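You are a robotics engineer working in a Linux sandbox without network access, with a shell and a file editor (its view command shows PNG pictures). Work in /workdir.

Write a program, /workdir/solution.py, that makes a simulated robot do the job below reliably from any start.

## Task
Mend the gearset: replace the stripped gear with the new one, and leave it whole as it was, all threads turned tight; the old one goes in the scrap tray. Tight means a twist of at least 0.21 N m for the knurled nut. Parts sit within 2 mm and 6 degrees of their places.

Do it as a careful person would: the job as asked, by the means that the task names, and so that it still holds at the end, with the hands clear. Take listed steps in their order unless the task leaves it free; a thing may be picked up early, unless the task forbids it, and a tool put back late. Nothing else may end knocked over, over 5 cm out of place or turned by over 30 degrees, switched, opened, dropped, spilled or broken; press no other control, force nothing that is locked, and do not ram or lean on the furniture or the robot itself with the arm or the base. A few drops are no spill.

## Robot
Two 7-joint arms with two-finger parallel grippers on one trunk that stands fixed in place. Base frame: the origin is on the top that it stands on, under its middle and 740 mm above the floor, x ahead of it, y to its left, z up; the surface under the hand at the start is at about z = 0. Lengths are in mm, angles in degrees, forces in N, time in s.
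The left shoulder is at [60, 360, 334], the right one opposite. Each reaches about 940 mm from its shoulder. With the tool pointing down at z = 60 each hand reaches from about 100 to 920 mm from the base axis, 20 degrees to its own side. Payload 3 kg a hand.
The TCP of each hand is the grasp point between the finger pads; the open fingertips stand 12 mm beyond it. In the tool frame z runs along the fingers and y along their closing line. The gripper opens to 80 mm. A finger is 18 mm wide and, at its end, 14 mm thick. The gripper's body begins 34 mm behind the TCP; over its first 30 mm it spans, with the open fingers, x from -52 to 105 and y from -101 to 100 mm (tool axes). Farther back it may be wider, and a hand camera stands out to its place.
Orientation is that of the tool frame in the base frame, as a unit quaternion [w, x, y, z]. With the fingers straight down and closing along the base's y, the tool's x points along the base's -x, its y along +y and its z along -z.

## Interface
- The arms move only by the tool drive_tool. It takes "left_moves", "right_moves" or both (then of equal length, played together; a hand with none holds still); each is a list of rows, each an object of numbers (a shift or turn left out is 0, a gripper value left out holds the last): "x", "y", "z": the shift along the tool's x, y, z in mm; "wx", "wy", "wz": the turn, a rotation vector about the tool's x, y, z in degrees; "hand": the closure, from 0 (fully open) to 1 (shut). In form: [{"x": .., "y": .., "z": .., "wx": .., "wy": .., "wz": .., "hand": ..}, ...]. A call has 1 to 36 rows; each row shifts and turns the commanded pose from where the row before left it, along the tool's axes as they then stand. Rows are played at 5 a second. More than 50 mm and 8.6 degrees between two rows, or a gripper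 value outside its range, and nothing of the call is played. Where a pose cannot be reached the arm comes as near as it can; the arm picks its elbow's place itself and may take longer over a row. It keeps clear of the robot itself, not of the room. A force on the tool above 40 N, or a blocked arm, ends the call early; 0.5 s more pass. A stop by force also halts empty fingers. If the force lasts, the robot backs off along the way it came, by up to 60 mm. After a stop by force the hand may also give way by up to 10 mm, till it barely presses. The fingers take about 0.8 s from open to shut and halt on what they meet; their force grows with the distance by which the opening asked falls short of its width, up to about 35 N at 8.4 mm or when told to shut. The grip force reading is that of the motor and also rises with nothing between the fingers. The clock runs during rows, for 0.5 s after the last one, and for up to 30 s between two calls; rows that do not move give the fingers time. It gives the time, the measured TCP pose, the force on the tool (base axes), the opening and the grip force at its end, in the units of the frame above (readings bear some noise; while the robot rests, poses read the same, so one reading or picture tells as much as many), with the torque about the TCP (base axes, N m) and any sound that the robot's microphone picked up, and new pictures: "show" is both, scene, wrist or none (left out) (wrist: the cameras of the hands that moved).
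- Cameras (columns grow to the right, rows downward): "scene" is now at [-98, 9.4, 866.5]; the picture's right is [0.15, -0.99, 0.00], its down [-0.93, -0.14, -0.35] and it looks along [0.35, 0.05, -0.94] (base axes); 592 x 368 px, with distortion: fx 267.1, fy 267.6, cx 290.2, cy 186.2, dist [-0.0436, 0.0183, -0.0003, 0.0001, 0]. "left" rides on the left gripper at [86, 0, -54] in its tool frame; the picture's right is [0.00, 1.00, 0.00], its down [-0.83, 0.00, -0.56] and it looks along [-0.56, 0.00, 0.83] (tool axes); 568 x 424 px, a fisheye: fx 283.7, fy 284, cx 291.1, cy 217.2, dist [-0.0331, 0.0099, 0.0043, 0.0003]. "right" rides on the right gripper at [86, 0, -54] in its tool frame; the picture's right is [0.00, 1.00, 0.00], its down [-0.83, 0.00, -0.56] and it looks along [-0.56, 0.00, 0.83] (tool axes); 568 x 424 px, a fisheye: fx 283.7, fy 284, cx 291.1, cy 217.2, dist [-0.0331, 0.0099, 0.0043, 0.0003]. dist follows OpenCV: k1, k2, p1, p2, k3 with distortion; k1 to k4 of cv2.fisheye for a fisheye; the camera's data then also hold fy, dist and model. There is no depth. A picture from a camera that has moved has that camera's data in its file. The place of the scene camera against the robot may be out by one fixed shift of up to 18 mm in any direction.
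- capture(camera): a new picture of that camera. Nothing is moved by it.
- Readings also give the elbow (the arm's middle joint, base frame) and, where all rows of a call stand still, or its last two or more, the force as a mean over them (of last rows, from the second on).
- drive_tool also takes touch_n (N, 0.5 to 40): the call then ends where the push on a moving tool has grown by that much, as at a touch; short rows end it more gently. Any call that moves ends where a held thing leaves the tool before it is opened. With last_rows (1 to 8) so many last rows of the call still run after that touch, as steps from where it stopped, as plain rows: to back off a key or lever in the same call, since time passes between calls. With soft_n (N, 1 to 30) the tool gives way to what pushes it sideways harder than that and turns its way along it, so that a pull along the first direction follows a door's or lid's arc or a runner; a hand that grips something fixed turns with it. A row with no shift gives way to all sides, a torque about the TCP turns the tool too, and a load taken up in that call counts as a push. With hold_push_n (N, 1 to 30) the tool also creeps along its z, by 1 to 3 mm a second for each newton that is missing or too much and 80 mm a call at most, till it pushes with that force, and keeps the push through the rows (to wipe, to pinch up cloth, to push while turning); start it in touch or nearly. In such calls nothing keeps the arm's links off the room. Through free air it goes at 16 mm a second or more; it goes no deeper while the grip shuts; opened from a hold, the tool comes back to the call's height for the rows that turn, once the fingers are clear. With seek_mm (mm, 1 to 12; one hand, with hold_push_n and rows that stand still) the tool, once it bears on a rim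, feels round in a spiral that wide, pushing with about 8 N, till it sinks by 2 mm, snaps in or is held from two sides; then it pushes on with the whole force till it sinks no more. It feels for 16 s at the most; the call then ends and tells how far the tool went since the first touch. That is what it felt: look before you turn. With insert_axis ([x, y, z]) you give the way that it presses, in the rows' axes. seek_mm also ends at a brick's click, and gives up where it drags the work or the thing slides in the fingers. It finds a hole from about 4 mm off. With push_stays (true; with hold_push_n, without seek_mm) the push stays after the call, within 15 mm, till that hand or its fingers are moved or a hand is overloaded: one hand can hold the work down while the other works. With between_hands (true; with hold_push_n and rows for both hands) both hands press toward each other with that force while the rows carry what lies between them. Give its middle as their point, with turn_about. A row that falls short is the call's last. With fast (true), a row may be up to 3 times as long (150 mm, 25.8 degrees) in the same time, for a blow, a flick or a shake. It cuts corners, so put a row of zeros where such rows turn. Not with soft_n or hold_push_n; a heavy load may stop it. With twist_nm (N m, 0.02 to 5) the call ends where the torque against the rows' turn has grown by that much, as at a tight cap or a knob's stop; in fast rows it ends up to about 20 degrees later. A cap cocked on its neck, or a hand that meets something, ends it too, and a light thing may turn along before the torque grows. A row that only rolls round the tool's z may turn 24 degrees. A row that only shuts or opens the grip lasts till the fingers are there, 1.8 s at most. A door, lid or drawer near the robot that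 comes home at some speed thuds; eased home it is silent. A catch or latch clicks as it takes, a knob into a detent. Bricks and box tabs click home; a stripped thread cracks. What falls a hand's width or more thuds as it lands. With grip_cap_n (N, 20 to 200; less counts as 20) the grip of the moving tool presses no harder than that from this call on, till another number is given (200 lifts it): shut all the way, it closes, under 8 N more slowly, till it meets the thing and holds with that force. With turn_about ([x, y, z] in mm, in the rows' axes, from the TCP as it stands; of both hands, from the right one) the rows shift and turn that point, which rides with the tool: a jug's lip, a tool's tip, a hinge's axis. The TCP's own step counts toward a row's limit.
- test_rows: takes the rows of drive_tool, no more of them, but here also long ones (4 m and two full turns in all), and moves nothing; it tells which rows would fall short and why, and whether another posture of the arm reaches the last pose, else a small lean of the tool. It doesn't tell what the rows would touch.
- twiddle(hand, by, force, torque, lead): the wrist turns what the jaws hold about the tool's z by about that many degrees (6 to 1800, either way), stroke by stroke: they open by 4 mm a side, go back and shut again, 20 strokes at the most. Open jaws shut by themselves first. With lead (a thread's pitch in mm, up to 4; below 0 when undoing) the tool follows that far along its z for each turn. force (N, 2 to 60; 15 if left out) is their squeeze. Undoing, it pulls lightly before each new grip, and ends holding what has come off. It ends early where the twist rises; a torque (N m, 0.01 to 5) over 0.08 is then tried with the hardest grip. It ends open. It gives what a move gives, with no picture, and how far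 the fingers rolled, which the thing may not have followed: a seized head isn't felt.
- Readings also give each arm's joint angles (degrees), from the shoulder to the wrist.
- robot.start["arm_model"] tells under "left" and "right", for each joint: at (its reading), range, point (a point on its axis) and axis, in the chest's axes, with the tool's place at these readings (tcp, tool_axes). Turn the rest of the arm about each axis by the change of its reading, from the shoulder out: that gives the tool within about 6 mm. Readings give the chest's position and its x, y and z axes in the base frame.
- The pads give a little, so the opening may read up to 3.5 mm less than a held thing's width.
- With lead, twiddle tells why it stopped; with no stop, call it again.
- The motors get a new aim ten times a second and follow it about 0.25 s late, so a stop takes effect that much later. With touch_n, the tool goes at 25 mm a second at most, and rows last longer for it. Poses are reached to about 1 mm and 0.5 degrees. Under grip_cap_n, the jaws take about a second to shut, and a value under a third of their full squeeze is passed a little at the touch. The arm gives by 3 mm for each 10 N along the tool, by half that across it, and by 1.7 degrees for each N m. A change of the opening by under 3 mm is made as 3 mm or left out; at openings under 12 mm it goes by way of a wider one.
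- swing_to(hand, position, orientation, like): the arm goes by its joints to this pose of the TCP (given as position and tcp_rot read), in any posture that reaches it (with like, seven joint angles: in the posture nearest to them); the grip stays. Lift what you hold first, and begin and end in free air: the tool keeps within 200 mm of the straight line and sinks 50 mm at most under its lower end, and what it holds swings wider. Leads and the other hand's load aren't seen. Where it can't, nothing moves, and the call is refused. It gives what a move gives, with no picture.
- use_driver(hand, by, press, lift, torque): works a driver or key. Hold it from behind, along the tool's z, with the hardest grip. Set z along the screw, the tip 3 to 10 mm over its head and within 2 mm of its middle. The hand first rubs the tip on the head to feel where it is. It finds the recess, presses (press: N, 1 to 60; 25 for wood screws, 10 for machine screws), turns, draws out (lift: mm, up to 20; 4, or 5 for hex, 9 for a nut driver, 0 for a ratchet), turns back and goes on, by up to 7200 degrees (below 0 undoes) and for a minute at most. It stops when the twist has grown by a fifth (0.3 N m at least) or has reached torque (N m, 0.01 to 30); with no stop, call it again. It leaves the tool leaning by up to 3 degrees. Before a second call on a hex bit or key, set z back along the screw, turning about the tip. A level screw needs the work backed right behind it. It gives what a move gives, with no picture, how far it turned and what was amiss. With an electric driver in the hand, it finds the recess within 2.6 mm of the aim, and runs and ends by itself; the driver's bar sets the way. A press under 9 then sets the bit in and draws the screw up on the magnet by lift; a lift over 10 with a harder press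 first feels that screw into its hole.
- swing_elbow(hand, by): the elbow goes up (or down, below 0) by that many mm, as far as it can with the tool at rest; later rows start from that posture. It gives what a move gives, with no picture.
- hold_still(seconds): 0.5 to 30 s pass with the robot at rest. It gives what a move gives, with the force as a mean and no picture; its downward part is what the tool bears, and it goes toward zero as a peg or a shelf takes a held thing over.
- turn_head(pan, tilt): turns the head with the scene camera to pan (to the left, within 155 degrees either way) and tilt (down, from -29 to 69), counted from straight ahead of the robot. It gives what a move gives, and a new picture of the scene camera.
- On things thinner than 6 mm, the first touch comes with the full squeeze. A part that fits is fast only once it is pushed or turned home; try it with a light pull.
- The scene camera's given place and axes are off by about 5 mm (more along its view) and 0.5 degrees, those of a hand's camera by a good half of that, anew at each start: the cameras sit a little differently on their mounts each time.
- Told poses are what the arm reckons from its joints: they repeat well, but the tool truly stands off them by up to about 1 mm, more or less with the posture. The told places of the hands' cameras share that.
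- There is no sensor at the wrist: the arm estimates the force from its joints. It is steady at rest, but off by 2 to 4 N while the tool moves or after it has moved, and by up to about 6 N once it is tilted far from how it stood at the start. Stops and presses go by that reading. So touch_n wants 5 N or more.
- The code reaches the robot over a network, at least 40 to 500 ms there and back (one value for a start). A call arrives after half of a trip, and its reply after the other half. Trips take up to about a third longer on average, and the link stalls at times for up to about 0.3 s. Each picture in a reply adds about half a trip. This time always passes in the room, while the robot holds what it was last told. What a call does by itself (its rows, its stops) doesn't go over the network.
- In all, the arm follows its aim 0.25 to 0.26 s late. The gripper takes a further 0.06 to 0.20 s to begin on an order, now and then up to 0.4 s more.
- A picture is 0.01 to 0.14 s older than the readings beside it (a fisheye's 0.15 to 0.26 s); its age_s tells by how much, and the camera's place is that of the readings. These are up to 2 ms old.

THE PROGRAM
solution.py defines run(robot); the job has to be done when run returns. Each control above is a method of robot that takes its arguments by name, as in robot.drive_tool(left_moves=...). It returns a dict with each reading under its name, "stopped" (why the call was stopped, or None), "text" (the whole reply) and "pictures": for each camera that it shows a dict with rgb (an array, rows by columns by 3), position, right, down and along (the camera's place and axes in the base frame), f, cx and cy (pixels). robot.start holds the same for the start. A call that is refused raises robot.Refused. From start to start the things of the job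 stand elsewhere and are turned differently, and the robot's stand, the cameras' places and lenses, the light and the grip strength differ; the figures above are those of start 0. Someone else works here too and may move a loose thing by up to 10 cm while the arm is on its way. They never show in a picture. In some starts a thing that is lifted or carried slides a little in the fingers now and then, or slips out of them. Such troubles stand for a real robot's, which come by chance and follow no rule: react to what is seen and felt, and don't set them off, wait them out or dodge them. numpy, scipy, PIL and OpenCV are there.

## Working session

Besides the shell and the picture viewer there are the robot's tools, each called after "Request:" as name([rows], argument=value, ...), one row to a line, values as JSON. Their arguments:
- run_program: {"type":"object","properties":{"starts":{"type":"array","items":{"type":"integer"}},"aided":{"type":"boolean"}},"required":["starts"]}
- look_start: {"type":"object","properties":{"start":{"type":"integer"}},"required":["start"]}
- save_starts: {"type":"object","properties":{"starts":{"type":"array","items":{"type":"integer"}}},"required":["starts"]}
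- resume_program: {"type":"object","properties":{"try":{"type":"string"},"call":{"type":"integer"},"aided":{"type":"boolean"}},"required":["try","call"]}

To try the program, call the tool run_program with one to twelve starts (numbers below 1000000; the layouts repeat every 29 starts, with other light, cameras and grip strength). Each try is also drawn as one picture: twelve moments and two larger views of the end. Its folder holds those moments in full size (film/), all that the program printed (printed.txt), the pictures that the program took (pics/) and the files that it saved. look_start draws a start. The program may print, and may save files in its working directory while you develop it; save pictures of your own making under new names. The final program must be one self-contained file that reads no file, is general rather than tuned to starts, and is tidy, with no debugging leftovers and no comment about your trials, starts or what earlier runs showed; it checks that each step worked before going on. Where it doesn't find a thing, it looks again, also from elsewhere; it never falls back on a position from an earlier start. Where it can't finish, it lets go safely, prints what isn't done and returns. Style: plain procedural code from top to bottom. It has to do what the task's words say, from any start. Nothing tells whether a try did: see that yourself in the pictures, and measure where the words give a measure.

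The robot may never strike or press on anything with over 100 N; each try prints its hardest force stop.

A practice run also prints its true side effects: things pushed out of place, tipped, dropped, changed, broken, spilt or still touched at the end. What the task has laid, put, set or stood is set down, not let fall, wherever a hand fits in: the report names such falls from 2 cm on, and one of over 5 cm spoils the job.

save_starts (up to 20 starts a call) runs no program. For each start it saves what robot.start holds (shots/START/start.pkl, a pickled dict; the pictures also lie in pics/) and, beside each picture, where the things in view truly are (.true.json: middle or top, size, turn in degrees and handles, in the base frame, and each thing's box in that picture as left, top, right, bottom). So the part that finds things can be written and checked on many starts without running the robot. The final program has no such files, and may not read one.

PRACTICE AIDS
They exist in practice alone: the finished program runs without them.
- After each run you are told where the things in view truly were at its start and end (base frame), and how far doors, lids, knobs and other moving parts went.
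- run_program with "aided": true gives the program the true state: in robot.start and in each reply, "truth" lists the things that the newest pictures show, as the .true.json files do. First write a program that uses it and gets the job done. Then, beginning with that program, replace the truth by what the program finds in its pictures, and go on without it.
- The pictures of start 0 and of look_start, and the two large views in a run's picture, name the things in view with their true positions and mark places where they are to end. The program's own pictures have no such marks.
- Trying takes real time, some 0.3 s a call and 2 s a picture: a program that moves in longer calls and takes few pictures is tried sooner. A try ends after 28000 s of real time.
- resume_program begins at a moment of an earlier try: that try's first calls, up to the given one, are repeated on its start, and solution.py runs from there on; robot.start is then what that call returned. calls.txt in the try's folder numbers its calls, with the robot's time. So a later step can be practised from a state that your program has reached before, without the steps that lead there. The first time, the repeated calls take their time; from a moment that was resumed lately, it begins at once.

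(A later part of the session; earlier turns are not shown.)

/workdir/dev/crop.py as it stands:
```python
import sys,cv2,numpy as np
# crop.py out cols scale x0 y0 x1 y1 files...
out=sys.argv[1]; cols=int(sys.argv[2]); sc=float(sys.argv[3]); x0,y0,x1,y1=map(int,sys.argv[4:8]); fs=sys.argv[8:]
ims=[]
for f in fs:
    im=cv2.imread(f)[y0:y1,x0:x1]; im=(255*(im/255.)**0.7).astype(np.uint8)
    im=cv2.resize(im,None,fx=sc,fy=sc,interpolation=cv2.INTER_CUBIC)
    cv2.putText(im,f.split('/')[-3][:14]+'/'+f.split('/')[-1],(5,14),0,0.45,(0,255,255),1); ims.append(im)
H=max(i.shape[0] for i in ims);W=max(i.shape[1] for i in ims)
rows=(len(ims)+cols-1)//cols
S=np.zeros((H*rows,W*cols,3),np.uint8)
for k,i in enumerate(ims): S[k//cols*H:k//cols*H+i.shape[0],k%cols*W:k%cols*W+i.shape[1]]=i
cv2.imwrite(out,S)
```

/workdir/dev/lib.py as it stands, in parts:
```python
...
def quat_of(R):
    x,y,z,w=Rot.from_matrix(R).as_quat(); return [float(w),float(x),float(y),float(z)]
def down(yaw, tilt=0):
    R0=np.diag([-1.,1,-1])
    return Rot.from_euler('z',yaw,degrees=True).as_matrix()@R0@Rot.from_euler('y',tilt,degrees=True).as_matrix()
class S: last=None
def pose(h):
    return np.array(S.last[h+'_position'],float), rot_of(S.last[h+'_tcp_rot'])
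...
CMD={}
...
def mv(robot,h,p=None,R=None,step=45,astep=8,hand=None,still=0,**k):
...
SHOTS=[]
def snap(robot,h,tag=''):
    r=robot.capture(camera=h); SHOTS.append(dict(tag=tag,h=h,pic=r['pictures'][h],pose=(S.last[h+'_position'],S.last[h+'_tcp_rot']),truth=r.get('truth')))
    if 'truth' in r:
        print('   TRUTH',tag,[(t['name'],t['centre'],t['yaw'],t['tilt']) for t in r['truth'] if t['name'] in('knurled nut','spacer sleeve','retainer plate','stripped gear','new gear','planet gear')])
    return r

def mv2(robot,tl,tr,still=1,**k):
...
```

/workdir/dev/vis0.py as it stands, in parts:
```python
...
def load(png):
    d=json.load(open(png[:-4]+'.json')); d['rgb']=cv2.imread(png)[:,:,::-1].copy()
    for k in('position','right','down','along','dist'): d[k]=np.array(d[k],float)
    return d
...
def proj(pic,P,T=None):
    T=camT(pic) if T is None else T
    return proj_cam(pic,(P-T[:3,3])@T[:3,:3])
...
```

Request:
run_program(starts=[19,48,77,11], aided=true)

```text
start 19: the program ran to its end; ended at 290 s after 19 calls; force stops 0; side effects: none; picture: runs/008_start19/film.png
truly, at the start (base frame, mm): new gear middle [365.0, -45.0, 7.0], turned -161.0 degrees; planet gear middle [263.0, -71.0, 72.0], turned -90.0 degrees; planet gear middle [263.0, -9.0, 72.0], turned -90.0 degrees; retainer plate middle [236.0, -40.0, 87.0], turned -90.0 degrees; knurled nut middle [245.0, -40.0, 117.0], turned -90.0 degrees; stripped gear middle [209.0, -40.0, 72.0], turned -90.0 degrees; scrap top [283.0, 183.0, 4.0], turned -110.0 degrees; lid middle [690.0, 320.0, 153.0], turned -90.0 degrees; lubricant can middle [690.0, 320.0, 81.0], turned -90.0 degrees; gear leaflet middle [538.0, 59.0, 133.0], turned -89.0 degrees
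truly, at the end (base frame, mm): new gear middle [365.0, -45.0, 7.0], turned -161.0 degrees; planet gear middle [263.0, -71.0, 72.0], turned -89.0 degrees; planet gear middle [263.0, -9.0, 72.0], turned -90.0 degrees; retainer plate middle [236.0, -40.0, 87.0], turned -91.0 degrees; spacer sleeve middle [245.0, -40.0, 103.0], turned -90.0 degrees; knurled nut middle [245.0, -40.0, 128.0], turned 31.0 degrees; stripped gear middle [209.0, -40.0, 72.0], turned -90.0 degrees; scrap top [283.0, 183.0, 4.0], turned -110.0 degrees; enamel mug middle [235.0, -410.0, 40.0], turned -177.0 degrees; gear leaflet middle [538.0, 59.0, 133.0], turned -89.0 degrees; scrap tray middle [283.0, 183.0, 14.0], turned -110.0 degrees; yellow parts bin middle [620.0, -510.0, 63.0], turned -87.0 degrees
DROP nut from [ 236. -175.   26.] to [ 236. -175.    6.] at [236.0, -174.5, 25.6] t=1.2 held 9.2 stopped in row 2 (left hand): the force on the tool changed by as much as was asked; the commanded pose now lies on the row's line, as far along as the tool got

start 48: the program ran to its end; ended at 279 s after 19 calls; force stops 0; side effects: none; picture: runs/008_start48/film.png
truly, at the start (base frame, mm): new gear middle [365.0, -45.0, 7.0], turned -161.0 degrees; planet gear middle [263.0, -71.0, 72.0], turned -90.0 degrees; planet gear middle [263.0, -9.0, 72.0], turned -90.0 degrees; retainer plate middle [236.0, -40.0, 87.0], turned -90.0 degrees; knurled nut middle [245.0, -40.0, 117.0], turned -90.0 degrees; stripped gear middle [209.0, -40.0, 72.0], turned -90.0 degrees; scrap top [283.0, 183.0, 4.0], turned -110.0 degrees; lid middle [690.0, 320.0, 153.0], turned -90.0 degrees; lubricant can middle [690.0, 320.0, 81.0], turned -90.0 degrees; gear leaflet middle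 [538.0, 59.0, 133.0], turned -89.0 degrees
truly, at the end (base frame, mm): new gear middle [365.0, -45.0, 7.0], turned -161.0 degrees; planet gear middle [263.0, -71.0, 72.0], turned -90.0 degrees; planet gear middle [263.0, -9.0, 72.0], turned -90.0 degrees; retainer plate middle [236.0, -40.0, 87.0], turned -90.0 degrees; spacer sleeve middle [245.0, -40.0, 103.0], turned -90.0 degrees; knurled nut middle [245.0, -40.0, 128.0], turned 27.0 degrees; stripped gear middle [209.0, -40.0, 72.0], turned -90.0 degrees; scrap top [283.0, 183.0, 4.0], turned -110.0 degrees; enamel mug middle [235.0, -410.0, 40.0], turned -177.0 degrees; gear leaflet middle [538.0, 59.0, 133.0], turned -89.0 degrees; scrap tray middle [283.0, 183.0, 14.0], turned -110.0 degrees; yellow parts bin middle [620.0, -510.0, 63.0], turned -87.0 degrees
DROP nut from [ 236. -174.   26.] to [ 236. -174.    6.] at [236.1, -173.8, 25.0] t=1.3 held 8.3 stopped in row 3 (left hand): the force on the tool changed by as much as was asked; the commanded pose now lies on the row's line, as far along as the tool got

start 77: the program ran to its end; ended at 254 s after 17 calls; force stops 2, the hardest at 40 N; side effects: none; picture: runs/008_start77/film.png
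truly, at the start (base frame, mm): new gear middle [365.0, -45.0, 7.0], turned -161.0 degrees; planet gear middle [263.0, -71.0, 72.0], turned -90.0 degrees; planet gear middle [263.0, -9.0, 72.0], turned -90.0 degrees; retainer plate middle [236.0, -40.0, 87.0], turned -90.0 degrees; spacer sleeve middle [245.0, -40.0, 103.0], turned -90.0 degrees; knurled nut middle [245.0, -40.0, 117.0], turned -90.0 degrees; stripped gear middle [209.0, -40.0, 72.0], turned -90.0 degrees; scrap top [283.0, 183.0, 4.0], turned -110.0 degrees; lid middle [690.0, 320.0, 153.0], turned -90.0 degrees; gear leaflet middle [538.0, 59.0, 133.0], turned -89.0 degrees; lubricant can middle [690.0, 320.0, 81.0], turned -90.0 degrees; scrap tray middle [283.0, 183.0, 14.0], turned -110.0 degrees; yellow parts bin middle [620.0, -510.0, 63.0], turned -87.0 degrees
truly, at the end (base frame, mm): new gear middle [365.0, -45.0, 7.0], turned -161.0 degrees; planet gear middle [263.0, -71.0, 72.0], turned -90.0 degrees; planet gear middle [263.0, -9.0, 72.0], turned -90.0 degrees; retainer plate middle [236.0, -40.0, 87.0], turned -90.0 degrees; spacer sleeve middle [245.0, -40.0, 103.0], turned -90.0 degrees; knurled nut middle [235.0, -177.0, 7.0], turned 25.0 degrees; stripped gear middle [209.0, -40.0, 72.0], turned -90.0 degrees; scrap top [283.0, 183.0, 4.0], turned -110.0 degrees; enamel mug middle [235.0, -410.0, 40.0], turned -177.0 degrees; gear leaflet middle [538.0, 59.0, 133.0], turned -89.0 degrees; scrap tray middle [283.0, 183.0, 14.0], turned -110.0 degrees; yellow parts bin middle [620.0, -510.0, 63.0], turned -87.0 degrees
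DROP nut from [ 234. -175.  154.] to [ 235. -175.   22.] at [235.2, -175.9, 27.6] t=2.3 held 7.0 stopped in row 6 (left hand): the force on the tool passed its limit at 40 N (the readings are from after the stop); the commanded pose is now the measured one

start 11: the program ran to its end; ended at 213 s after 15 calls; force stops 0; side effects: none; picture: runs/008_start11/film.png
truly, at the start (base frame, mm): new gear middle [356.0, 27.0, 7.0], turned 154.0 degrees; planet gear middle [263.0, -71.0, 72.0], turned -90.0 degrees; planet gear middle [263.0, -9.0, 72.0], turned -90.0 degrees; retainer plate middle [236.0, -40.0, 87.0], turned -90.0 degrees; spacer sleeve middle [245.0, -40.0, 103.0], turned -90.0 degrees; knurled nut middle [245.0, -40.0, 117.0], turned -90.0 degrees; stripped gear middle [209.0, -40.0, 72.0], turned -90.0 degrees; scrap top [210.0, 193.0, 4.0], turned -83.0 degrees; lid middle [690.0, 320.0, 153.0], turned -90.0 degrees; gear leaflet middle [525.0, 39.0, 133.0], turned -86.0 degrees; lubricant can middle [690.0, 320.0, 81.0], turned -90.0 degrees; scrap tray middle [210.0, 193.0, 14.0], turned -83.0 degrees
truly, at the end (base frame, mm): new gear middle [356.0, 27.0, 7.0], turned 154.0 degrees; planet gear middle [263.0, -71.0, 72.0], turned -89.0 degrees; planet gear middle [263.0, -9.0, 72.0], turned -90.0 degrees; retainer plate middle [236.0, -40.0, 87.0], turned -90.0 degrees; spacer sleeve middle [245.0, -40.0, 103.0], turned -90.0 degrees; knurled nut middle [305.0, -154.0, 7.0], turned -62.0 degrees; stripped gear middle [209.0, -40.0, 72.0], turned -90.0 degrees; scrap top [210.0, 193.0, 4.0], turned -83.0 degrees; enamel mug middle [235.0, -410.0, 40.0], turned -177.0 degrees; gear leaflet middle [525.0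, 39.0, 133.0], turned -86.0 degrees; scrap tray middle [210.0, 193.0, 14.0], turned -83.0 degrees; yellow parts bin middle [620.0, -510.0, 63.0], turned -87.0 degrees
DROP nut from [245. -40. 155.] to [ 235. -175.  155.] at [235.7, -163.5, 155.3] t=1.6 held 7.6 stopped in row 4 (left hand): the held thing left the tool; the commanded pose is now the measured one
```

```bash
cd /workdir; cut -c1-420 runs/008_start19/log.txt | head -24; echo; cut -c1-420 runs/008_start11/log.txt | sed -n 5,20p
```

```text
   t=2.2 p=[349.5, 149.8, 399.2] q=[0.001, -0.001, 1.0, -0.001] F=[2.9, 1.0, 0.8] M=[0.08, 0.4, 0.03] w=80.0 g=0.1 j=[18.5, -37.9, 14.3, 143.1, 9.1, 74.1, 27.5] stop=None
   t=2.2 p=[419.8, -400.3, 419.7] q=[0.0, 0.0, 1.0, 0.0] F=[0.1, -1.0, -1.2] M=[0.02, 0.01, -0.06] w=80.0 g=0.0 j=[-13.7, -36.1, 5.8, 139.7, 3.6, 76.3, -9.9] stop=None
   t=5.3 p=[244.3, -40.3, 198.8] q=[-0.001, 0.708, 0.707, 0.001] F=[1.3, 1.9, 0.7] M=[-0.22, 0.26, -0.04] w=80.0 g=0.1 j=[41.9, -6.2, 23.7, 147.5, 4.0, 38.3, -27.7] stop=None
   t=6.5 p=[244.2, -40.2, 121.9] q=[-0.001, 0.707, 0.707, 0.001] F=[0.2, -1.3, 0.2] M=[0.24, 0.24, 0.17] w=80.0 g=0.0 j=[41.0, 6.3, 23.3, 148.8, -5.8, 25.7, -20.6] stop=None
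   t=7.5 p=[246.1, -39.8, 123.5] q=[-0.001, 0.707, 0.707, 0.001] F=[0.2, -1.1, -0.1] M=[0.21, 0.17, 0.11] w=80.0 g=0.1 j=[40.9, 6.0, 23.3, 148.7, -5.5, 25.9, -21.0] stop=None
   t=8.5 p=[244.7, -40.1, 122.4] q=[-0.001, 0.707, 0.707, 0.001] F=[1.0, -2.2, 0.7] M=[0.32, 0.27, 0.07] w=80.0 g=0.1 j=[41.0, 6.1, 23.3, 148.8, -5.6, 25.8, -20.8] stop=None
t=76.4 p=[245.5, -39.8, 127.3] q=[0.001, -0.261, 0.965, -0.004] F=[2.6, -0.1, 1.5] M=[-0.01, 0.43, 0.14] w=50.8 g=0.1 j=[43.1, 5.1, 21.3, 149.2, -4.3, 25.7, 98.5] stop=None
   TEXT ['fingers rolled: -840.0', 'strokes: 6']
t=141.1 p=[245.6, -39.7, 130.2] q=[0.003, -0.264, 0.965, 0.002] F=[0.8, 1.0, 1.6] M=[-0.07, 0.31, -0.03] w=50.8 g=0.2 j=[40.2, 4.8, 24.2, 148.7, -5.3, 27.1, 99.7] stop=None
   TEXT ['fingers rolled: -720.0', 'strokes: 5']
t=204.5 p=[245.8, -39.8, 133.0] q=[0.003, -0.265, 0.964, 0.006] F=[2.2, 1.0, 0.4] M=[-0.02, 0.26, 0.1] w=50.8 g=0.0 j=[39.2, 4.5, 25.3, 148.4, -5.0, 28.3, 99.6] stop=None
   TEXT ['fingers rolled: -720.0', 'strokes: 5']
t=277.6 p=[246.4, -39.4, 139.8] q=[0.008, -0.25, 0.968, 0.007] F=[0.9, 2.7, 1.4] M=[-0.28, 0.13, -0.01] w=50.5 g=0.1 j=[36.8, 3.4, 27.8, 148.4, -5.3, 29.3, 98.3] stop=None
   TEXT ['fingers rolled: -721.0', 'strokes: 6']
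   t=278.6 p=[246.3, -39.6, 155.1] q=[0.007, -0.251, 0.968, 0.006] F=[1.5, 1.2, 0.0] M=[-0.07, 0.31, 0.01] w=50.5 g=0.1 j=[36.8, 0.7, 28.3, 148.3, -2.5, 31.7, 96.3] stop=None
   TRUTH held nut [('new gear', [365.0, -45.0, 7.0], -161.0, 0), ('planet gear', [263.0, -71.0, 72.0], -90.0, 0), ('planet gear', [263.0, -9.0, 72.0], -90.0, 0), ('retainer plate', [236.0, -40.0, 87.0], -90.0, 0), ('spacer sleeve', [245.0, -40.0, 103.0], -90.0, 0), ('knurled nut', [245.0, -40.0, 128.0], 31.0, 0), ('stripped gear', [209.0, -40.0, 72.0], -90.0, 0)]
   t=282.4 p=[245.3, -40.1, 154.6] q=[-0.001, 0.707, 0.707, 0.0] F=[0.8, 1.2, -1.2] M=[-0.05, 0.34, -0.15] w=50.5 g=0.1 j=[35.6, 0.6, 29.4, 148.6, -0.6, 30.9, -24.4] stop=None
   t=283.8 p=[234.4, -175.2, 154.7] q=[-0.002, 0.706, 0.708, 0.002] F=[1.7, 2.5, 0.3] M=[-0.33, 0.31, 0.02] w=50.5 g=0.1 j=[43.5, 19.7, 28.6, 123.9, -14.6, 39.9, -7.8] stop=None
   t=285.6 p=[235.9, -175.2, 26.4] q=[-0.008, 0.707, 0.708, 0.009] F=[4.4, 5.0, 13.0] M=[0.88, 0.28, 0.06] w=50.5 g=0.0 j=[50.4, 36.3, 19.6, 120.3, -25.9, 28.8, -0.1] stop=None
   resync ['time_s: 285.6']
   TRUTH held nut [('new gear', [365.0, -45.0, 7.0], -161.0, 0), ('planet gear', [263.0, -72.0, 72.0], -89.0, 3), ('planet gear', [263.0, -9.0, 72.0], -90.0, 0), ('retainer plate', [236.0, -40.0, 87.0], -91.0, 0), ('knurled nut', [245.0, -40.0, 128.0], 31.0, 0), ('stripped gear', [209.0, -40.0, 72.0], -90.0, 0)]
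   t=286.8 p=[236.0, -174.5, 25.6] q=[-0.012, 0.706, 0.708, 0.015] F=[0.7, 1.8, 1.5] M=[-0.05, 0.27, 0.11] w=50.5 g=0.1 j=[50.7, 36.5, 19.5, 119.9, -25.9, 29.7, 0.0] stop=stopped in row 2 (left hand): the force on the tool changed by as much as was asked; the commanded pose now lies on the row's line, as far along as the tool got
   resync ['time_s: 286.8']
   t=290.2 p=[236.4, -173.5, 259.7] q=[-0.009, 0.706, 0.708, 0.012] F=[2.6, 1.2, 0.5] M=[-0.1, 0.52, -0.09] w=79.7 g=0.0 j=[40.7, 9.0, 32.0, 119.6, -6.7, 54.5, -13.4] stop=None

   t=8.8 p=[246.1, -40.1, 122.7] q=[0.0, 0.707, 0.707, -0.003] F=[-0.5, -0.6, 2.7] M=[0.07, -0.01, -0.02] w=79.9 g=0.1 j=[38.8, 6.2, 25.3, 148.8, -5.6, 25.5, -21.1] stop=None
   t=10.1 p=[244.6, -39.7, 123.4] q=[0.0, 0.708, 0.706, -0.003] F=[0.9, 0.0, 2.1] M=[0.09, 0.16, -0.08] w=79.9 g=0.2 j=[38.8, 6.0, 25.4, 149.0, -5.4, 25.6, -21.1] stop=None
t=77.6 p=[244.9, -39.6, 127.1] q=[0.0, -0.257, 0.966, -0.001] F=[0.9, -2.1, 1.0] M=[0.28, 0.14, -0.03] w=50.7 g=0.0 j=[42.8, 5.1, 21.7, 149.0, -4.3, 26.2, 98.1] stop=None
   TEXT ['fingers rolled: -840.0', 'strokes: 6']
t=141.0 p=[244.8, -39.7, 130.0] q=[0.004, -0.259, 0.966, 0.005] F=[-0.9, 0.9, 3.2] M=[-0.16, -0.07, -0.1] w=50.7 g=0.1 j=[40.3, 4.9, 24.2, 148.6, -5.5, 27.5, 99.4] stop=None
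   TEXT ['fingers rolled: -720.0', 'strokes: 5']
t=201.4 p=[244.6, -39.5, 138.6] q=[0.003, -0.26, 0.966, 0.006] F=[1.4, 3.0, 0.4] M=[-0.35, 0.13, -0.21] w=32.6 g=30.0 j=[39.1, 3.4, 25.7, 148.6, -4.0, 28.9, 98.3] stop=it has come off its thread and is still held
   TEXT ['fingers rolled: -720.0', 'strokes: 5', 'stopped: it has come off its thread and is still held']
   t=202.8 p=[244.4, -39.0, 155.3] q=[0.003, -0.26, 0.966, 0.006] F=[1.2, 0.0, 2.1] M=[0.08, 0.02, -0.22] w=32.6 g=38.2 j=[39.0, 0.5, 26.2, 148.5, -1.2, 31.6, 96.4] stop=None
   TRUTH held nut [('new gear', [356.0, 27.0, 7.0], 154.0, 0), ('planet gear', [263.0, -71.0, 72.0], -90.0, 0), ('planet gear', [263.0, -9.0, 72.0], -90.0, 0), ('retainer plate', [236.0, -40.0, 87.0], -90.0, 0), ('spacer sleeve', [245.0, -40.0, 103.0], -90.0, 0), ('knurled nut', [245.0, -39.0, 150.0], 28.0, 1), ('stripped gear', [209.0, -40.0, 72.0], -90.0, 0)]
   t=207.4 p=[245.0, -40.0, 154.8] q=[0.002, 0.704, 0.71, 0.0] F=[1.0, 0.2, 2.0] M=[0.08, 0.09, -0.04] w=32.3 g=36.8 j=[37.7, 0.5, 27.4, 148.9, -0.5, 30.5, -24.0] stop=None
   t=209.0 p=[235.7, -163.5, 155.3] q=[0.001, 0.707, 0.708, 0.0] F=[1.6, 1.2, 0.4] M=[-0.08, 0.21, -0.04] w=0.0 g=29.2 j=[44.2, 17.6, 27.2, 126.5, -12.9, 38.5, -9.4] stop=stopped in row 4 (left hand): the held thing left the tool; the commanded pose is now the measured one
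   resync ['time_s: 209.0']
   t=212.1 p=[234.9, -164.1, 260.1] q=[-0.001, 0.706, 0.708, 0.003] F=[1.4, -0.4, 1.3] M=[0.1, 0.1, -0.18] w=79.9 g=0.1 j=[41.5, 6.4, 30.6, 122.8, -4.5, 52.0, -15.2] stop=None
   TRUTH drop [('new gear', [356.0, 27.0, 7.0], 154.0, 0), ('planet gear', [263.0, -71.0, 72.0], -89.0, 0), ('planet gear', [263.0, -9.0, 72.0], -90.0, 0), ('retainer plate', [236.0, -40.0, 87.0], -90.0, 0), ('spacer sleeve', [245.0, -40.0, 103.0], -90.0, 0), ('knurled nut', [305.0, -154.0, 7.0], -62.0, 0), ('stripped gear', [209.0, -40.0, 72.0], -90.0, 0)]
```

```bash
cd /workdir; cat > dev/e7.py <<'EOF'

LOG=open('log.txt','w'); _print=print
def print(*a): pass
def rep(tag,h):
    p,R=pose(h); e=p-CMD[h][0]; w=np.degrees(Rot.from_matrix(R@CMD[h][1].T).as_rotvec())
    _print(f"{tag:14s} t={S.last['time_s']:.1f} err={e.round(1)} rot={w.round(2)} F={S.last[h+'_contact_force']} j={S.last[h+'_joint angles']}",file=LOG); LOG.flush()
def run(robot):
    S.last=robot.start; h='left'
    mv2(robot,([350,150,400],down(0)),([420,-400,420],down(0)))
    mv(robot,h,[245,-40,200],down(-90)); rep('far',h)
    for i in range(3): mv(robot,h); rep('still',h)
    mv(robot,h,[245,-40,160]); rep('down40',h)
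    for i in range(2): mv(robot,h); rep('still',h)
    for d in ([.3,0,0],[.3,0,0],[.3,0,0],[-.3,0,0],[-.3,0,0],[-.3,0,0],[0,.5,0],[0,.5,0],[0,-.5,0],[0,-.5,0],[0,0,-2],[0,0,-2],[0,0,-2],[0,0,6]):
        mv(robot,h,CMD[h][0]+d); rep(str(d),h)
    mv(robot,h,[245,-40,190]); rep('up',h)
    mv(robot,h,[245,-40,160],step=2); rep('slow down',h)
    mv(robot,h,[245,-40,190]); rep('up',h)
    mv(robot,h,[245,-40,160],step=2,touch_n=8); rep('touch down',h)
    mv(robot,h,[245,-40,190],still=3); rep('up still3',h)
    mv(robot,h,[245,-40,160],still=3); rep('down still3',h)
    for p,yaw,like in (([245,-40,190],-180,None),([245,-40,190],0,None),([245,-40,190],0,[20,5,45,150,0,30,60]),([245,-40,190],0,[70,5,-5,150,0,30,60]),([300,150,190],0,None),([200,-200,190],-90,None)):
        k=dict(like=like) if like else {}
        S.last=robot.swing_to(hand=h,position=p,orientation=quat_of(down(yaw)),**k); CMD[h]=(np.array(p,float),down(yaw)); rep('swing',h)
        mv(robot,h); rep(' still',h)
        mv(robot,h,CMD[h][0]+[0,0,-30],step=10); rep(' down',h)
        mv(robot,h,CMD[h][0]+[0,0,30],step=10); rep(' up',h)
EOF
cat dev/lib.py dev/e7.py > solution.py
```

```text
(no output)
```

Request:
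run_program(starts=[19], aided=true)

```text
start 19: the program ran to its end; ended at 67 s after 52 calls; force stops 0; side effects: none; picture: runs/009_start19/film.png
truly, at the start (base frame, mm): new gear middle [365.0, -45.0, 7.0], turned -161.0 degrees; planet gear middle [263.0, -71.0, 72.0], turned -90.0 degrees; planet gear middle [263.0, -9.0, 72.0], turned -90.0 degrees; retainer plate middle [236.0, -40.0, 87.0], turned -90.0 degrees; knurled nut middle [245.0, -40.0, 117.0], turned -90.0 degrees; stripped gear middle [209.0, -40.0, 72.0], turned -90.0 degrees; scrap top [283.0, 183.0, 4.0], turned -110.0 degrees; lid middle [690.0, 320.0, 153.0], turned -90.0 degrees; lubricant can middle [690.0, 320.0, 81.0], turned -90.0 degrees; gear leaflet middle [538.0, 59.0, 133.0], turned -89.0 degrees
truly, at the end (base frame, mm): new gear middle [365.0, -45.0, 7.0], turned -161.0 degrees; planet gear middle [263.0, -71.0, 72.0], turned -90.0 degrees; planet gear middle [263.0, -9.0, 72.0], turned -90.0 degrees; retainer plate middle [236.0, -40.0, 87.0], turned -90.0 degrees; stripped gear middle [209.0, -40.0, 72.0], turned -90.0 degrees; scrap top [283.0, 183.0, 4.0], turned -110.0 degrees; enamel mug middle [235.0, -410.0, 40.0], turned -177.0 degrees; scrap tray middle [283.0, 183.0, 14.0], turned -110.0 degrees; gear leaflet middle [538.0, 59.0, 133.0], turned -89.0 degrees; yellow parts bin middle [620.0, -510.0, 63.0], turned -87.0 degrees
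```

```bash
cd /workdir; cat runs/009_start19/log.txt
```

```text
far            t=5.3 err=[-0.7 -0.3 -1.2] rot=[ 0.16  0.   -0.08] F=[1.3, 1.9, 0.7] j=[41.9, -6.2, 23.7, 147.5, 4.0, 38.3, -27.7]
still          t=6.1 err=[-0.6 -0.2 -0.9] rot=[ 0.16  0.   -0.  ] F=[1.5, 2.6, 0.5] j=[41.9, -6.3, 23.7, 147.5, 4.0, 38.5, -27.7]
still          t=6.9 err=[-0.6 -0.2 -0.9] rot=[ 0.16  0.   -0.  ] F=[1.6, 2.5, 0.5] j=[41.9, -6.3, 23.7, 147.5, 4.0, 38.5, -27.7]
still          t=7.7 err=[-0.6 -0.2 -0.9] rot=[ 0.16  0.   -0.  ] F=[1.6, 2.6, 0.5] j=[41.9, -6.3, 23.7, 147.5, 4.0, 38.5, -27.7]
down40         t=8.5 err=[-0.1  0.4 -0.9] rot=[ 0.16  0.   -0.  ] F=[2.6, 0.4, 2.4] j=[41.1, -0.2, 24.0, 148.6, 0.0, 31.7, -24.9]
still          t=9.3 err=[-0.2  0.4 -0.8] rot=[ 0.16  0.   -0.  ] F=[2.7, 0.3, 2.2] j=[41.2, -0.2, 24.0, 148.6, 0.1, 31.7, -24.9]
still          t=10.1 err=[-0.2  0.4 -0.9] rot=[ 0.16  0.   -0.  ] F=[2.6, 0.3, 2.2] j=[41.2, -0.2, 24.0, 148.6, 0.1, 31.7, -24.9]
[0.3, 0, 0]    t=10.9 err=[-0.5  0.4 -0.9] rot=[ 0.16  0.   -0.  ] F=[2.6, 0.4, 2.2] j=[41.2, -0.2, 24.0, 148.6, 0.1, 31.7, -24.9]
[0.3, 0, 0]    t=11.7 err=[-0.8  0.4 -0.9] rot=[ 0.16  0.   -0.  ] F=[2.6, 0.3, 2.3] j=[41.2, -0.2, 24.0, 148.6, 0.1, 31.7, -24.9]
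[0.3, 0, 0]    t=12.5 err=[ 0.1  0.5 -0.8] rot=[ 0.16  0.   -0.  ] F=[2.1, 0.3, 2.0] j=[41.1, -0.1, 24.0, 148.6, 0.1, 31.7, -25.0]
[-0.3, 0, 0]   t=13.3 err=[ 0.3  0.5 -0.8] rot=[ 0.16  0.   -0.  ] F=[2.2, 0.3, 2.0] j=[41.1, -0.2, 24.0, 148.6, 0.1, 31.7, -25.0]
[-0.3, 0, 0]   t=14.1 err=[-0.4  0.3 -0.9] rot=[ 0.16  0.   -0.  ] F=[2.1, 0.2, 1.9] j=[41.2, -0.2, 24.1, 148.6, 0.1, 31.7, -24.9]
[-0.3, 0, 0]   t=14.9 err=[-0.1  0.3 -0.9] rot=[ 0.16  0.   -0.  ] F=[2.1, 0.2, 2.0] j=[41.1, -0.2, 24.0, 148.6, 0.1, 31.7, -24.9]
[0, 0.5, 0]    t=15.7 err=[-0.1 -0.2 -0.9] rot=[ 0.16  0.   -0.  ] F=[2.1, 0.3, 2.0] j=[41.1, -0.2, 24.0, 148.6, 0.1, 31.7, -24.9]
[0, 0.5, 0]    t=16.5 err=[-0.3  0.2 -0.9] rot=[ 0.16  0.   -0.  ] F=[1.9, 0.9, 1.9] j=[41.1, -0.4, 24.0, 148.8, 0.2, 31.6, -25.1]
[0, -0.5, 0]   t=17.3 err=[-0.1  0.  -1.1] rot=[ 0.16  0.   -0.  ] F=[1.6, 1.2, 2.4] j=[41.1, -0.2, 24.1, 148.6, 0.1, 31.7, -24.9]
[0, -0.5, 0]   t=18.1 err=[-0.1  0.6 -1.1] rot=[ 0.16  0.   -0.  ] F=[1.5, 1.2, 2.4] j=[41.1, -0.2, 24.1, 148.6, 0.1, 31.7, -24.9]
[0, 0, -2]     t=18.9 err=[ 0.   0.5 -1. ] rot=[ 0.16  0.   -0.  ] F=[1.3, 1.0, 1.8] j=[41.1, 0.2, 24.0, 148.7, -0.2, 31.3, -24.7]
[0, 0, -2]     t=19.7 err=[ 0.1  0.3 -1.2] rot=[ 0.16  0.   -0.  ] F=[1.6, 1.4, 1.9] j=[41.1, 0.5, 24.0, 148.7, -0.4, 31.0, -24.6]
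[0, 0, -2]     t=20.5 err=[ 0.2  0.3 -1.2] rot=[ 0.16  0.   -0.  ] F=[1.6, 1.3, 2.0] j=[41.1, 0.8, 24.0, 148.7, -0.7, 30.6, -24.4]
[0, 0, 6]      t=21.3 err=[ 0.3 -0.4 -0.7] rot=[ 0.16  0.   -0.08] F=[0.9, 1.3, 0.8] j=[41.1, -0.1, 24.1, 148.5, 0.0, 31.7, -24.9]
up             t=22.1 err=[-1.   0.1 -1. ] rot=[ 0.    0.   -0.08] F=[0.8, 2.4, -1.3] j=[41.4, -5.0, 24.2, 148.0, 3.4, 36.6, -27.3]
slow down      t=25.7 err=[ 0.   0.1 -0.6] rot=[ 0.16  0.   -0.  ] F=[1.0, 1.9, 2.9] j=[40.9, -0.2, 24.3, 148.6, 0.1, 31.7, -24.9]
up             t=26.5 err=[-0.2  0.2 -1.3] rot=[ 0.16  0.   -0.08] F=[2.2, -0.4, 0.6] j=[41.1, -4.8, 24.4, 147.9, 3.4, 36.6, -27.3]
touch down     t=30.1 err=[ 0.1  0.  -0.9] rot=[ 0.16  0.   -0.  ] F=[0.4, 1.0, 1.9] j=[40.6, -0.1, 24.6, 148.6, 0.1, 31.7, -24.9]
up still3      t=31.5 err=[-0.8 -0.1 -0.7] rot=[ 0.16  0.   -0.  ] F=[-0.1, 2.0, 1.0] j=[40.9, -4.9, 24.7, 147.8, 3.4, 36.8, -27.2]
down still3    t=32.9 err=[-0.7  0.3 -0.9] rot=[ 0.16  0.   -0.08] F=[1.4, 1.6, 0.0] j=[40.4, -0.2, 24.9, 148.7, 0.1, 31.6, -24.9]
swing          t=35.8 err=[ 0.3  0.  -0.2] rot=[ 0.   -0.23 -0.  ] F=[0.3, 2.6, 0.6] j=[56.5, -4.6, 8.8, 147.9, 0.9, 36.5, -115.5]
 still         t=36.6 err=[ 0.4  0.  -0.3] rot=[ 0.   -0.23  0.11] F=[0.3, 2.7, 0.5] j=[56.5, -4.6, 8.8, 147.9, 0.9, 36.5, -115.4]
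 down          t=37.8 err=[ 0.1  0.1 -0.3] rot=[ 0.   -0.23  0.11] F=[2.4, 0.7, 2.3] j=[56.2, -0.3, 9.1, 148.7, -0.2, 31.6, -114.5]
 up            t=39.0 err=[-0.1  0.5  0.2] rot=[-0.11 -0.23  0.11] F=[3.6, 2.0, 2.0] j=[56.1, -4.8, 9.2, 148.0, 1.0, 36.6, -115.4]
swing          t=43.3 err=[0.4 0.3 0.4] rot=[0.11 0.11 0.11] F=[1.8, 1.3, 1.7] j=[-16.4, -31.4, 83.7, 144.8, 43.9, 48.5, 33.8]
 still         t=44.1 err=[0.3 0.3 0.4] rot=[0.11 0.11 0.  ] F=[1.9, 1.4, 1.7] j=[-16.3, -31.4, 83.7, 144.8, 43.9, 48.5, 33.7]
 down          t=45.3 err=[0.1 0.3 0.2] rot=[0.11 0.11 0.  ] F=[1.0, 0.4, 0.9] j=[-23.1, -29.4, 92.3, 145.4, 45.7, 43.4, 32.8]
 up            t=46.5 err=[-0.3  0.   0.2] rot=[0.11 0.11 0.  ] F=[1.7, -1.1, -0.1] j=[-16.1, -30.8, 83.6, 145.0, 43.3, 48.0, 34.1]
swing          t=48.5 err=[-0.1  0.2  0.3] rot=[-0.23 -0.11  0.23] F=[2.5, 1.3, 1.0] j=[27.4, -6.0, 38.4, 148.0, 6.2, 36.6, 60.9]
 still         t=49.4 err=[-0.2  0.2  0.1] rot=[-0.23 -0.11  0.34] F=[2.5, 1.3, 0.9] j=[27.3, -5.9, 38.5, 148.0, 6.2, 36.5, 60.9]
 down          t=50.5 err=[0.1 0.1 0.3] rot=[-0.11  0.    0.  ] F=[1.9, 0.2, 0.1] j=[26.3, -0.5, 38.9, 148.7, 0.6, 31.6, 64.7]
 up            t=51.8 err=[-0.6  0.3  0.3] rot=[-0.11  0.    0.  ] F=[0.4, 0.6, -1.9] j=[27.3, -6.0, 38.5, 148.0, 6.3, 36.8, 60.6]
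swing          t=53.7 err=[-0.4  0.1  0.2] rot=[-0.11  0.    0.  ] F=[-0.3, 0.6, -0.4] j=[61.1, -4.7, 4.2, 148.0, 0.6, 36.6, 64.8]
 still         t=54.5 err=[-0.4  0.1  0.3] rot=[-0.11  0.    0.  ] F=[-0.2, 0.6, -0.5] j=[61.0, -4.7, 4.2, 148.0, 0.6, 36.6, 64.8]
 down          t=55.7 err=[-0.3  0.7 -0.3] rot=[0. 0. 0.] F=[-0.9, 0.1, 0.3] j=[60.7, -0.4, 4.5, 148.8, 0.1, 31.6, 65.1]
 up            t=56.9 err=[-0.4  0.6  0.2] rot=[-0.11  0.    0.  ] F=[-0.7, 2.3, 0.8] j=[60.5, -4.7, 4.8, 148.0, 0.7, 36.6, 64.7]
swing          t=58.5 err=[-0.4  0.2  0.3] rot=[-0.11  0.23  0.  ] F=[1.5, 1.9, 1.1] j=[59.1, -27.9, -21.9, 168.9, -15.9, 38.4, 52.2]
 still         t=59.3 err=[-0.2  0.1  0.3] rot=[0.   0.23 0.  ] F=[1.6, 1.9, 1.1] j=[59.1, -27.8, -21.8, 168.8, -15.9, 38.5, 52.3]
 down          t=60.5 err=[-0.4  0.5  0.2] rot=[0.   0.23 0.  ] F=[0.4, 1.2, -0.1] j=[59.5, -21.5, -22.7, 170.0, -15.6, 31.1, 51.7]
 up            t=61.7 err=[-0.2  0.6 -0.1] rot=[0.   0.23 0.  ] F=[1.9, 0.1, -0.3] j=[58.5, -27.7, -21.1, 169.0, -15.4, 38.3, 51.9]
swing          t=64.0 err=[-0.4 -0.2  0.2] rot=[ 0.24  0.08 -0.16] F=[-0.5, 1.0, 1.6] j=[46.4, 17.9, 30.5, 120.3, -12.7, 45.1, -5.5]
 still         t=64.8 err=[0.1 0.2 0.3] rot=[-0.    0.16 -0.  ] F=[-0.4, 1.0, 1.5] j=[46.3, 17.8, 30.4, 120.4, -12.6, 44.9, -5.4]
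 down          t=66.0 err=[0.1 0.  0.2] rot=[ 0.08  0.08 -0.  ] F=[3.4, 0.0, 1.0] j=[47.4, 21.2, 29.1, 120.9, -15.3, 41.5, -3.7]
 up            t=67.2 err=[-0.1  0.6 -0.4] rot=[-0.    0.16 -0.  ] F=[2.1, 1.4, 0.4] j=[46.2, 17.9, 30.5, 120.5, -12.7, 44.8, -5.4]
```

```bash
cd /workdir; ls runs/005_start3/pics/*.png | xargs -n1 basename | tr '\n' ' '; python dev/crop.py dev/a.png 5 1.0 130 90 450 424 $(ls runs/005_start3/pics/*right.png | tail -n +2| head -20)
```

```text
039_right.png 045_right.png 048_right.png 051_right.png 053_right.png 057_right.png 059_right.png 061_right.png 063_right.png 067_right.png 071_right.png 073_right.png 076_right.png 078_right.png 080_right.png 083_right.png 087_right.png 090_right.png 092_right.png 096_right.png 098_right.png 101_right.png 
```

View /workdir/dev/a.png

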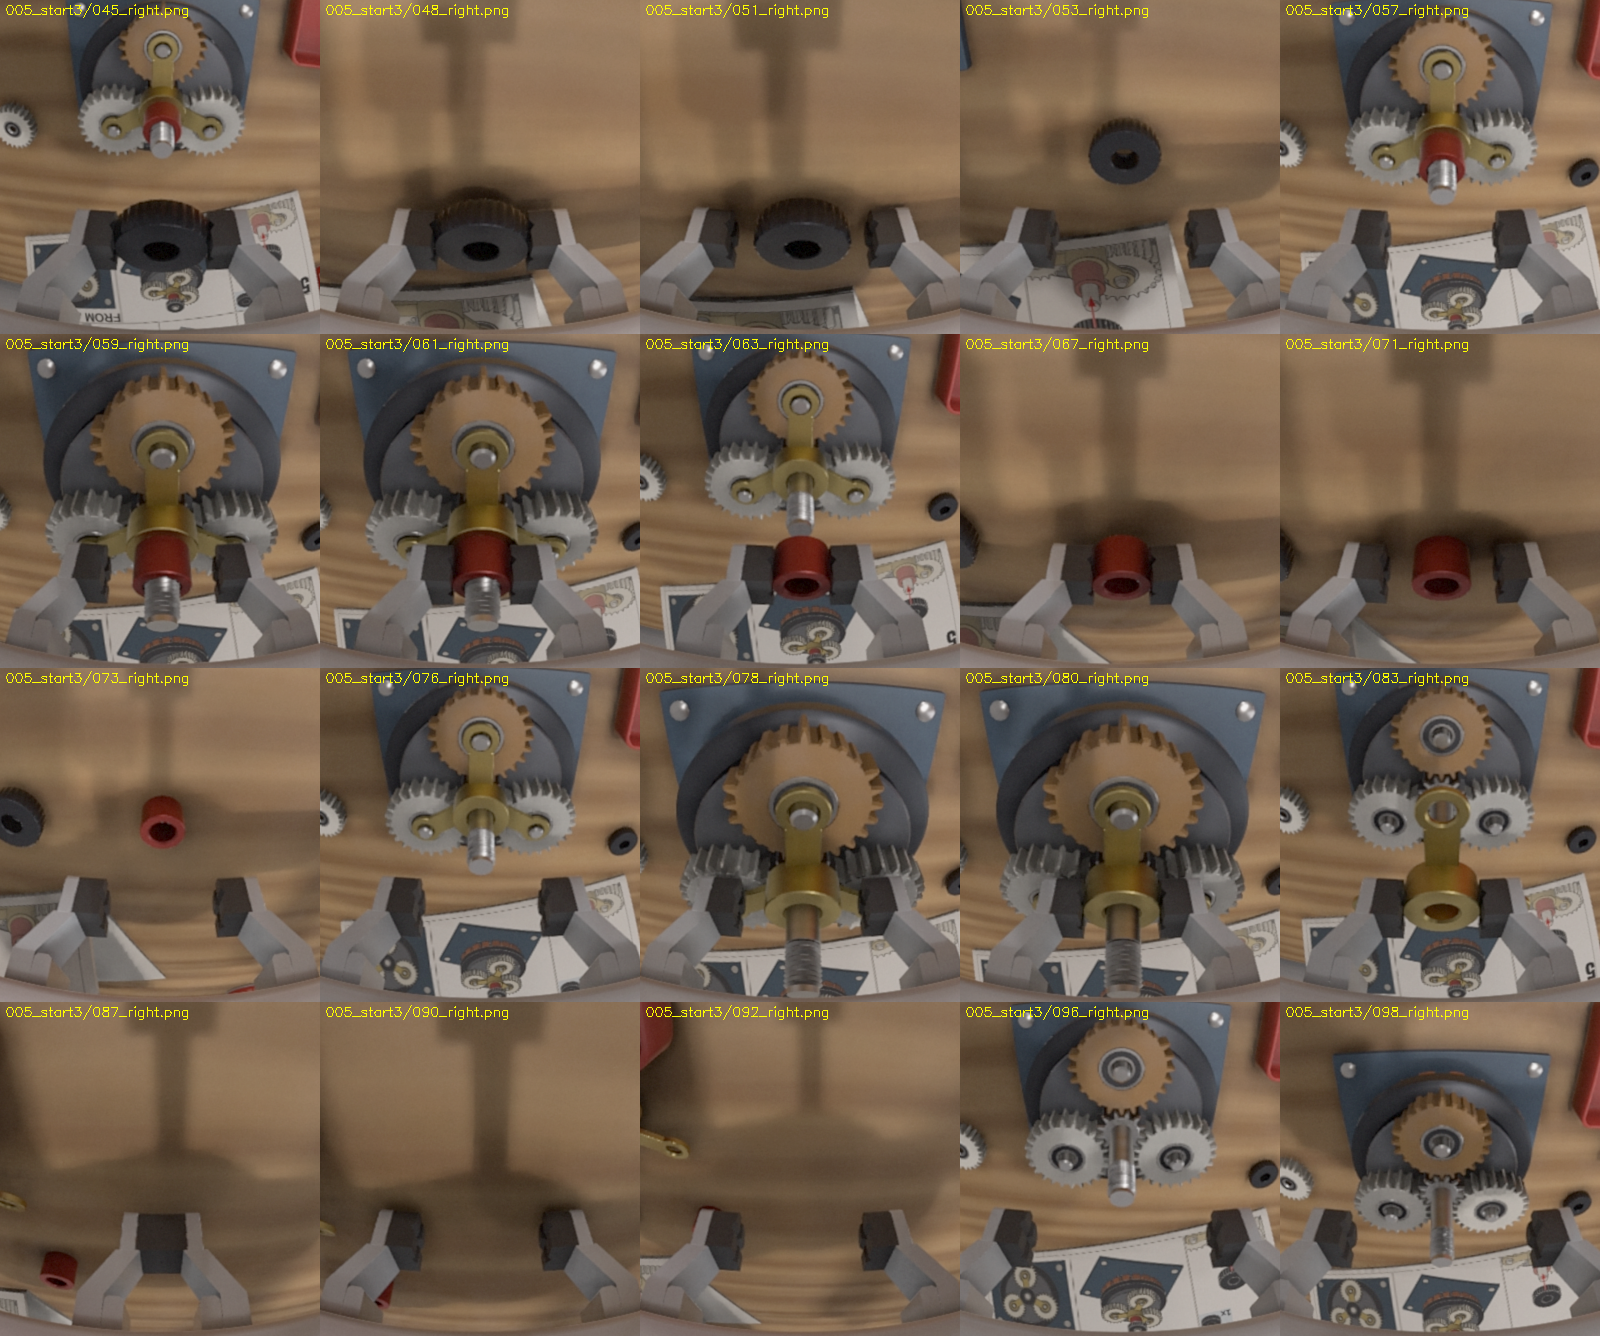

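```bash
cd /workdir; ls runs/004_start3/pics/*left.png; python dev/crop.py dev/a.png 3 1.2 60 0 500 330 $(ls runs/004_start3/pics/*left.png | tail -n +2 | head -6)
```

```text
runs/004_start3/pics/000_left.png
runs/004_start3/pics/009_left.png
runs/004_start3/pics/013_left.png
runs/004_start3/pics/017_left.png
runs/004_start3/pics/021_left.png
runs/004_start3/pics/025_left.png
runs/004_start3/pics/029_left.png
runs/004_start3/pics/033_left.png
runs/004_start3/pics/037_left.png
```

View /workdir/dev/a.png

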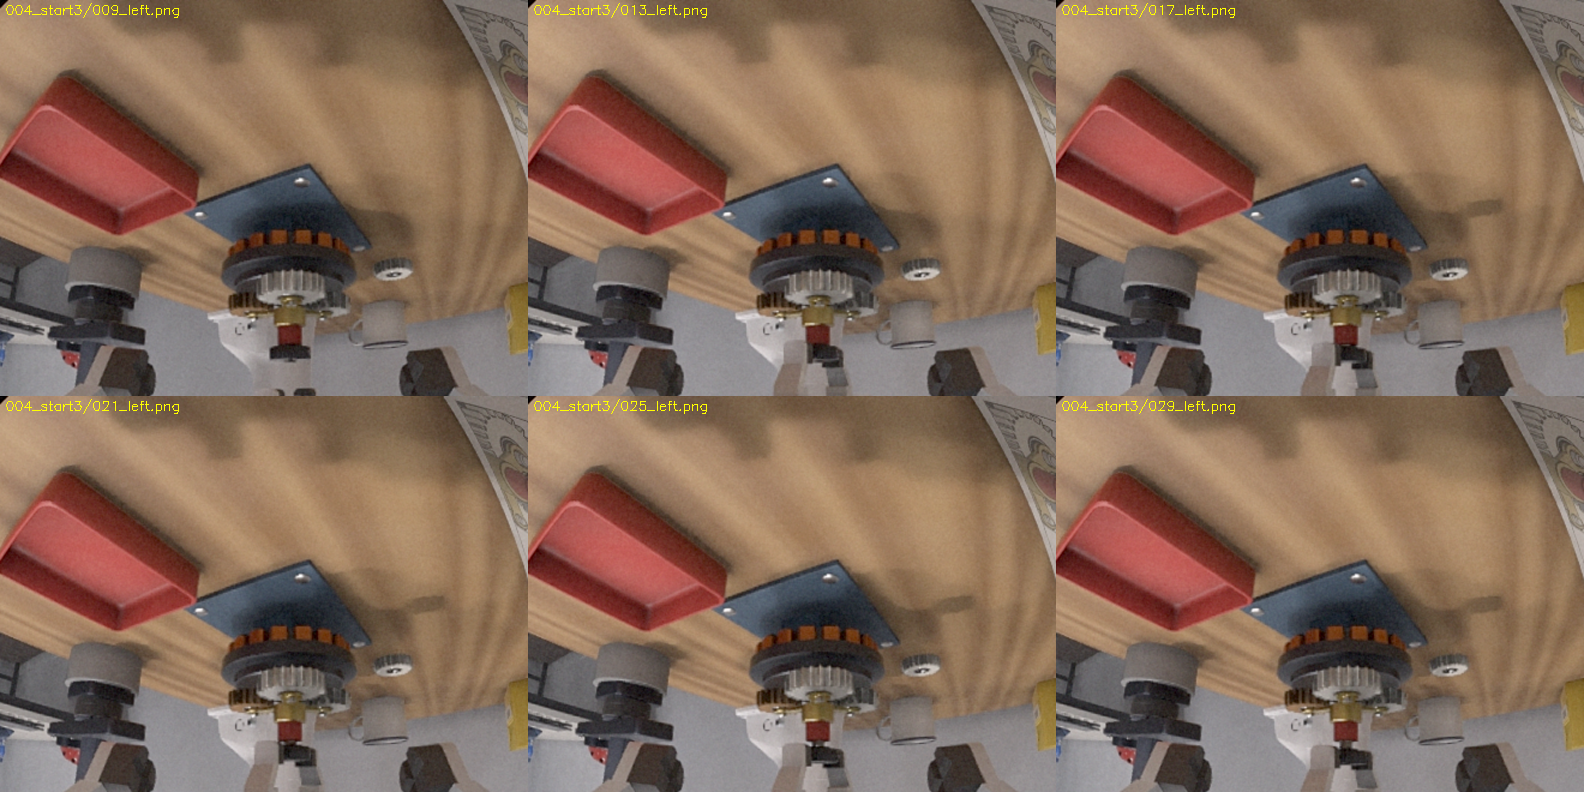

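```bash
cd /workdir; cat > dev/e8.py <<'EOF'

def print(*a): pass
def run(robot):
    S.last=robot.start
    mv2(robot,([380,260,420],down(0)),([330,-110,330],down(0)))
    C=np.array([[0,1,0],[-.8271,0,-.5621],[-.5621,0,.8271]]).T
    Rc=np.array([[-1,0,0],[0,0,-1],[0,-1,0]]).T.astype(float)
    Rc=np.array([[1,0,0],[0,0,1],[0,-1,0]]).T.astype(float)
    R=Rc@C.T; p=np.array([330,170,375])-R@np.array([86,0,-54])
    S.last=robot.swing_to(hand='left',position=list(p),orientation=quat_of(R))
    for yaw,hand in((0,0),(90,0),(90,.6),(90,1),(180,1)):
        mv(robot,'right',None,down(yaw),hand=hand,still=5); snap(robot,'left'); SHOTS[-1]['other']=pose('right')
    pickle.dump(SHOTS,open('shots.pkl','wb'))
EOF
cat dev/lib.py dev/e8.py > solution.py
```

```text
(no output)
```

Request:
run_program(starts=[19], aided=true)

```text
start 19: the program ran to its end; ended at 21 s after 12 calls; force stops 0; side effects: none; picture: runs/010_start19/film.png
truly, at the start (base frame, mm): new gear middle [365.0, -45.0, 7.0], turned -161.0 degrees; planet gear middle [263.0, -71.0, 72.0], turned -90.0 degrees; planet gear middle [263.0, -9.0, 72.0], turned -90.0 degrees; retainer plate middle [236.0, -40.0, 87.0], turned -90.0 degrees; knurled nut middle [245.0, -40.0, 117.0], turned -90.0 degrees; stripped gear middle [209.0, -40.0, 72.0], turned -90.0 degrees; scrap top [283.0, 183.0, 4.0], turned -110.0 degrees; lid middle [690.0, 320.0, 153.0], turned -90.0 degrees; lubricant can middle [690.0, 320.0, 81.0], turned -90.0 degrees; gear leaflet middle [538.0, 59.0, 133.0], turned -89.0 degrees
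truly, at the end (base frame, mm): new gear middle [365.0, -45.0, 7.0], turned -161.0 degrees; planet gear middle [263.0, -71.0, 72.0], turned -90.0 degrees; planet gear middle [263.0, -9.0, 72.0], turned -90.0 degrees; retainer plate middle [236.0, -40.0, 87.0], turned -90.0 degrees; spacer sleeve middle [245.0, -40.0, 103.0], turned -90.0 degrees; knurled nut middle [245.0, -40.0, 117.0], turned -90.0 degrees; stripped gear middle [209.0, -40.0, 72.0], turned -90.0 degrees; scrap top [283.0, 183.0, 4.0], turned -110.0 degrees; gear leaflet middle [538.0, 59.0, 133.0], turned -89.0 degrees; scrap tray middle [283.0, 183.0, 14.0], turned -110.0 degrees; enamel mug middle [235.0, -410.0, 40.0], turned -177.0 degrees
```

```bash
cd /workdir; cat > /tmp/h.py <<'EOF'
import sys; sys.path.insert(0,'dev')
from vis0 import *
S=pickle.load(open('runs/010_start19/shots.pkl','rb')); ims=[]
for s in [S[i] for i in (0,1,2,4)]:
    p,R=s['other']; pic=s['pic']
    for k in('position','right','down','along','dist'): pic[k]=np.array(pic[k],float)
    X,Z=np.meshgrid(np.arange(-140,140,.4),np.arange(220,-30,-.4))
    uv=proj(pic,np.stack([p[0]+X,0*X+p[1],p[2]+Z],-1)).astype(np.float32)
    im=cv2.remap(pic['rgb'],uv[...,0],uv[...,1],cv2.INTER_CUBIC)[...,::-1]; im=(255*(im/255.)**.7).astype(np.uint8).copy()
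    for x in range(-120,121,20):
        for z in range(-20,220,20): cv2.circle(im,(int((x+140)/.4),int((220-z)/.4)),3 if x==0 or z==0 else 1,(0,255,0),-1)
    ims.append(im)
cv2.imwrite('dev/a.png',np.vstack([np.hstack(ims[:2]),np.hstack(ims[2:])]))
EOF
python /tmp/h.py
```

```text
(no output)
```

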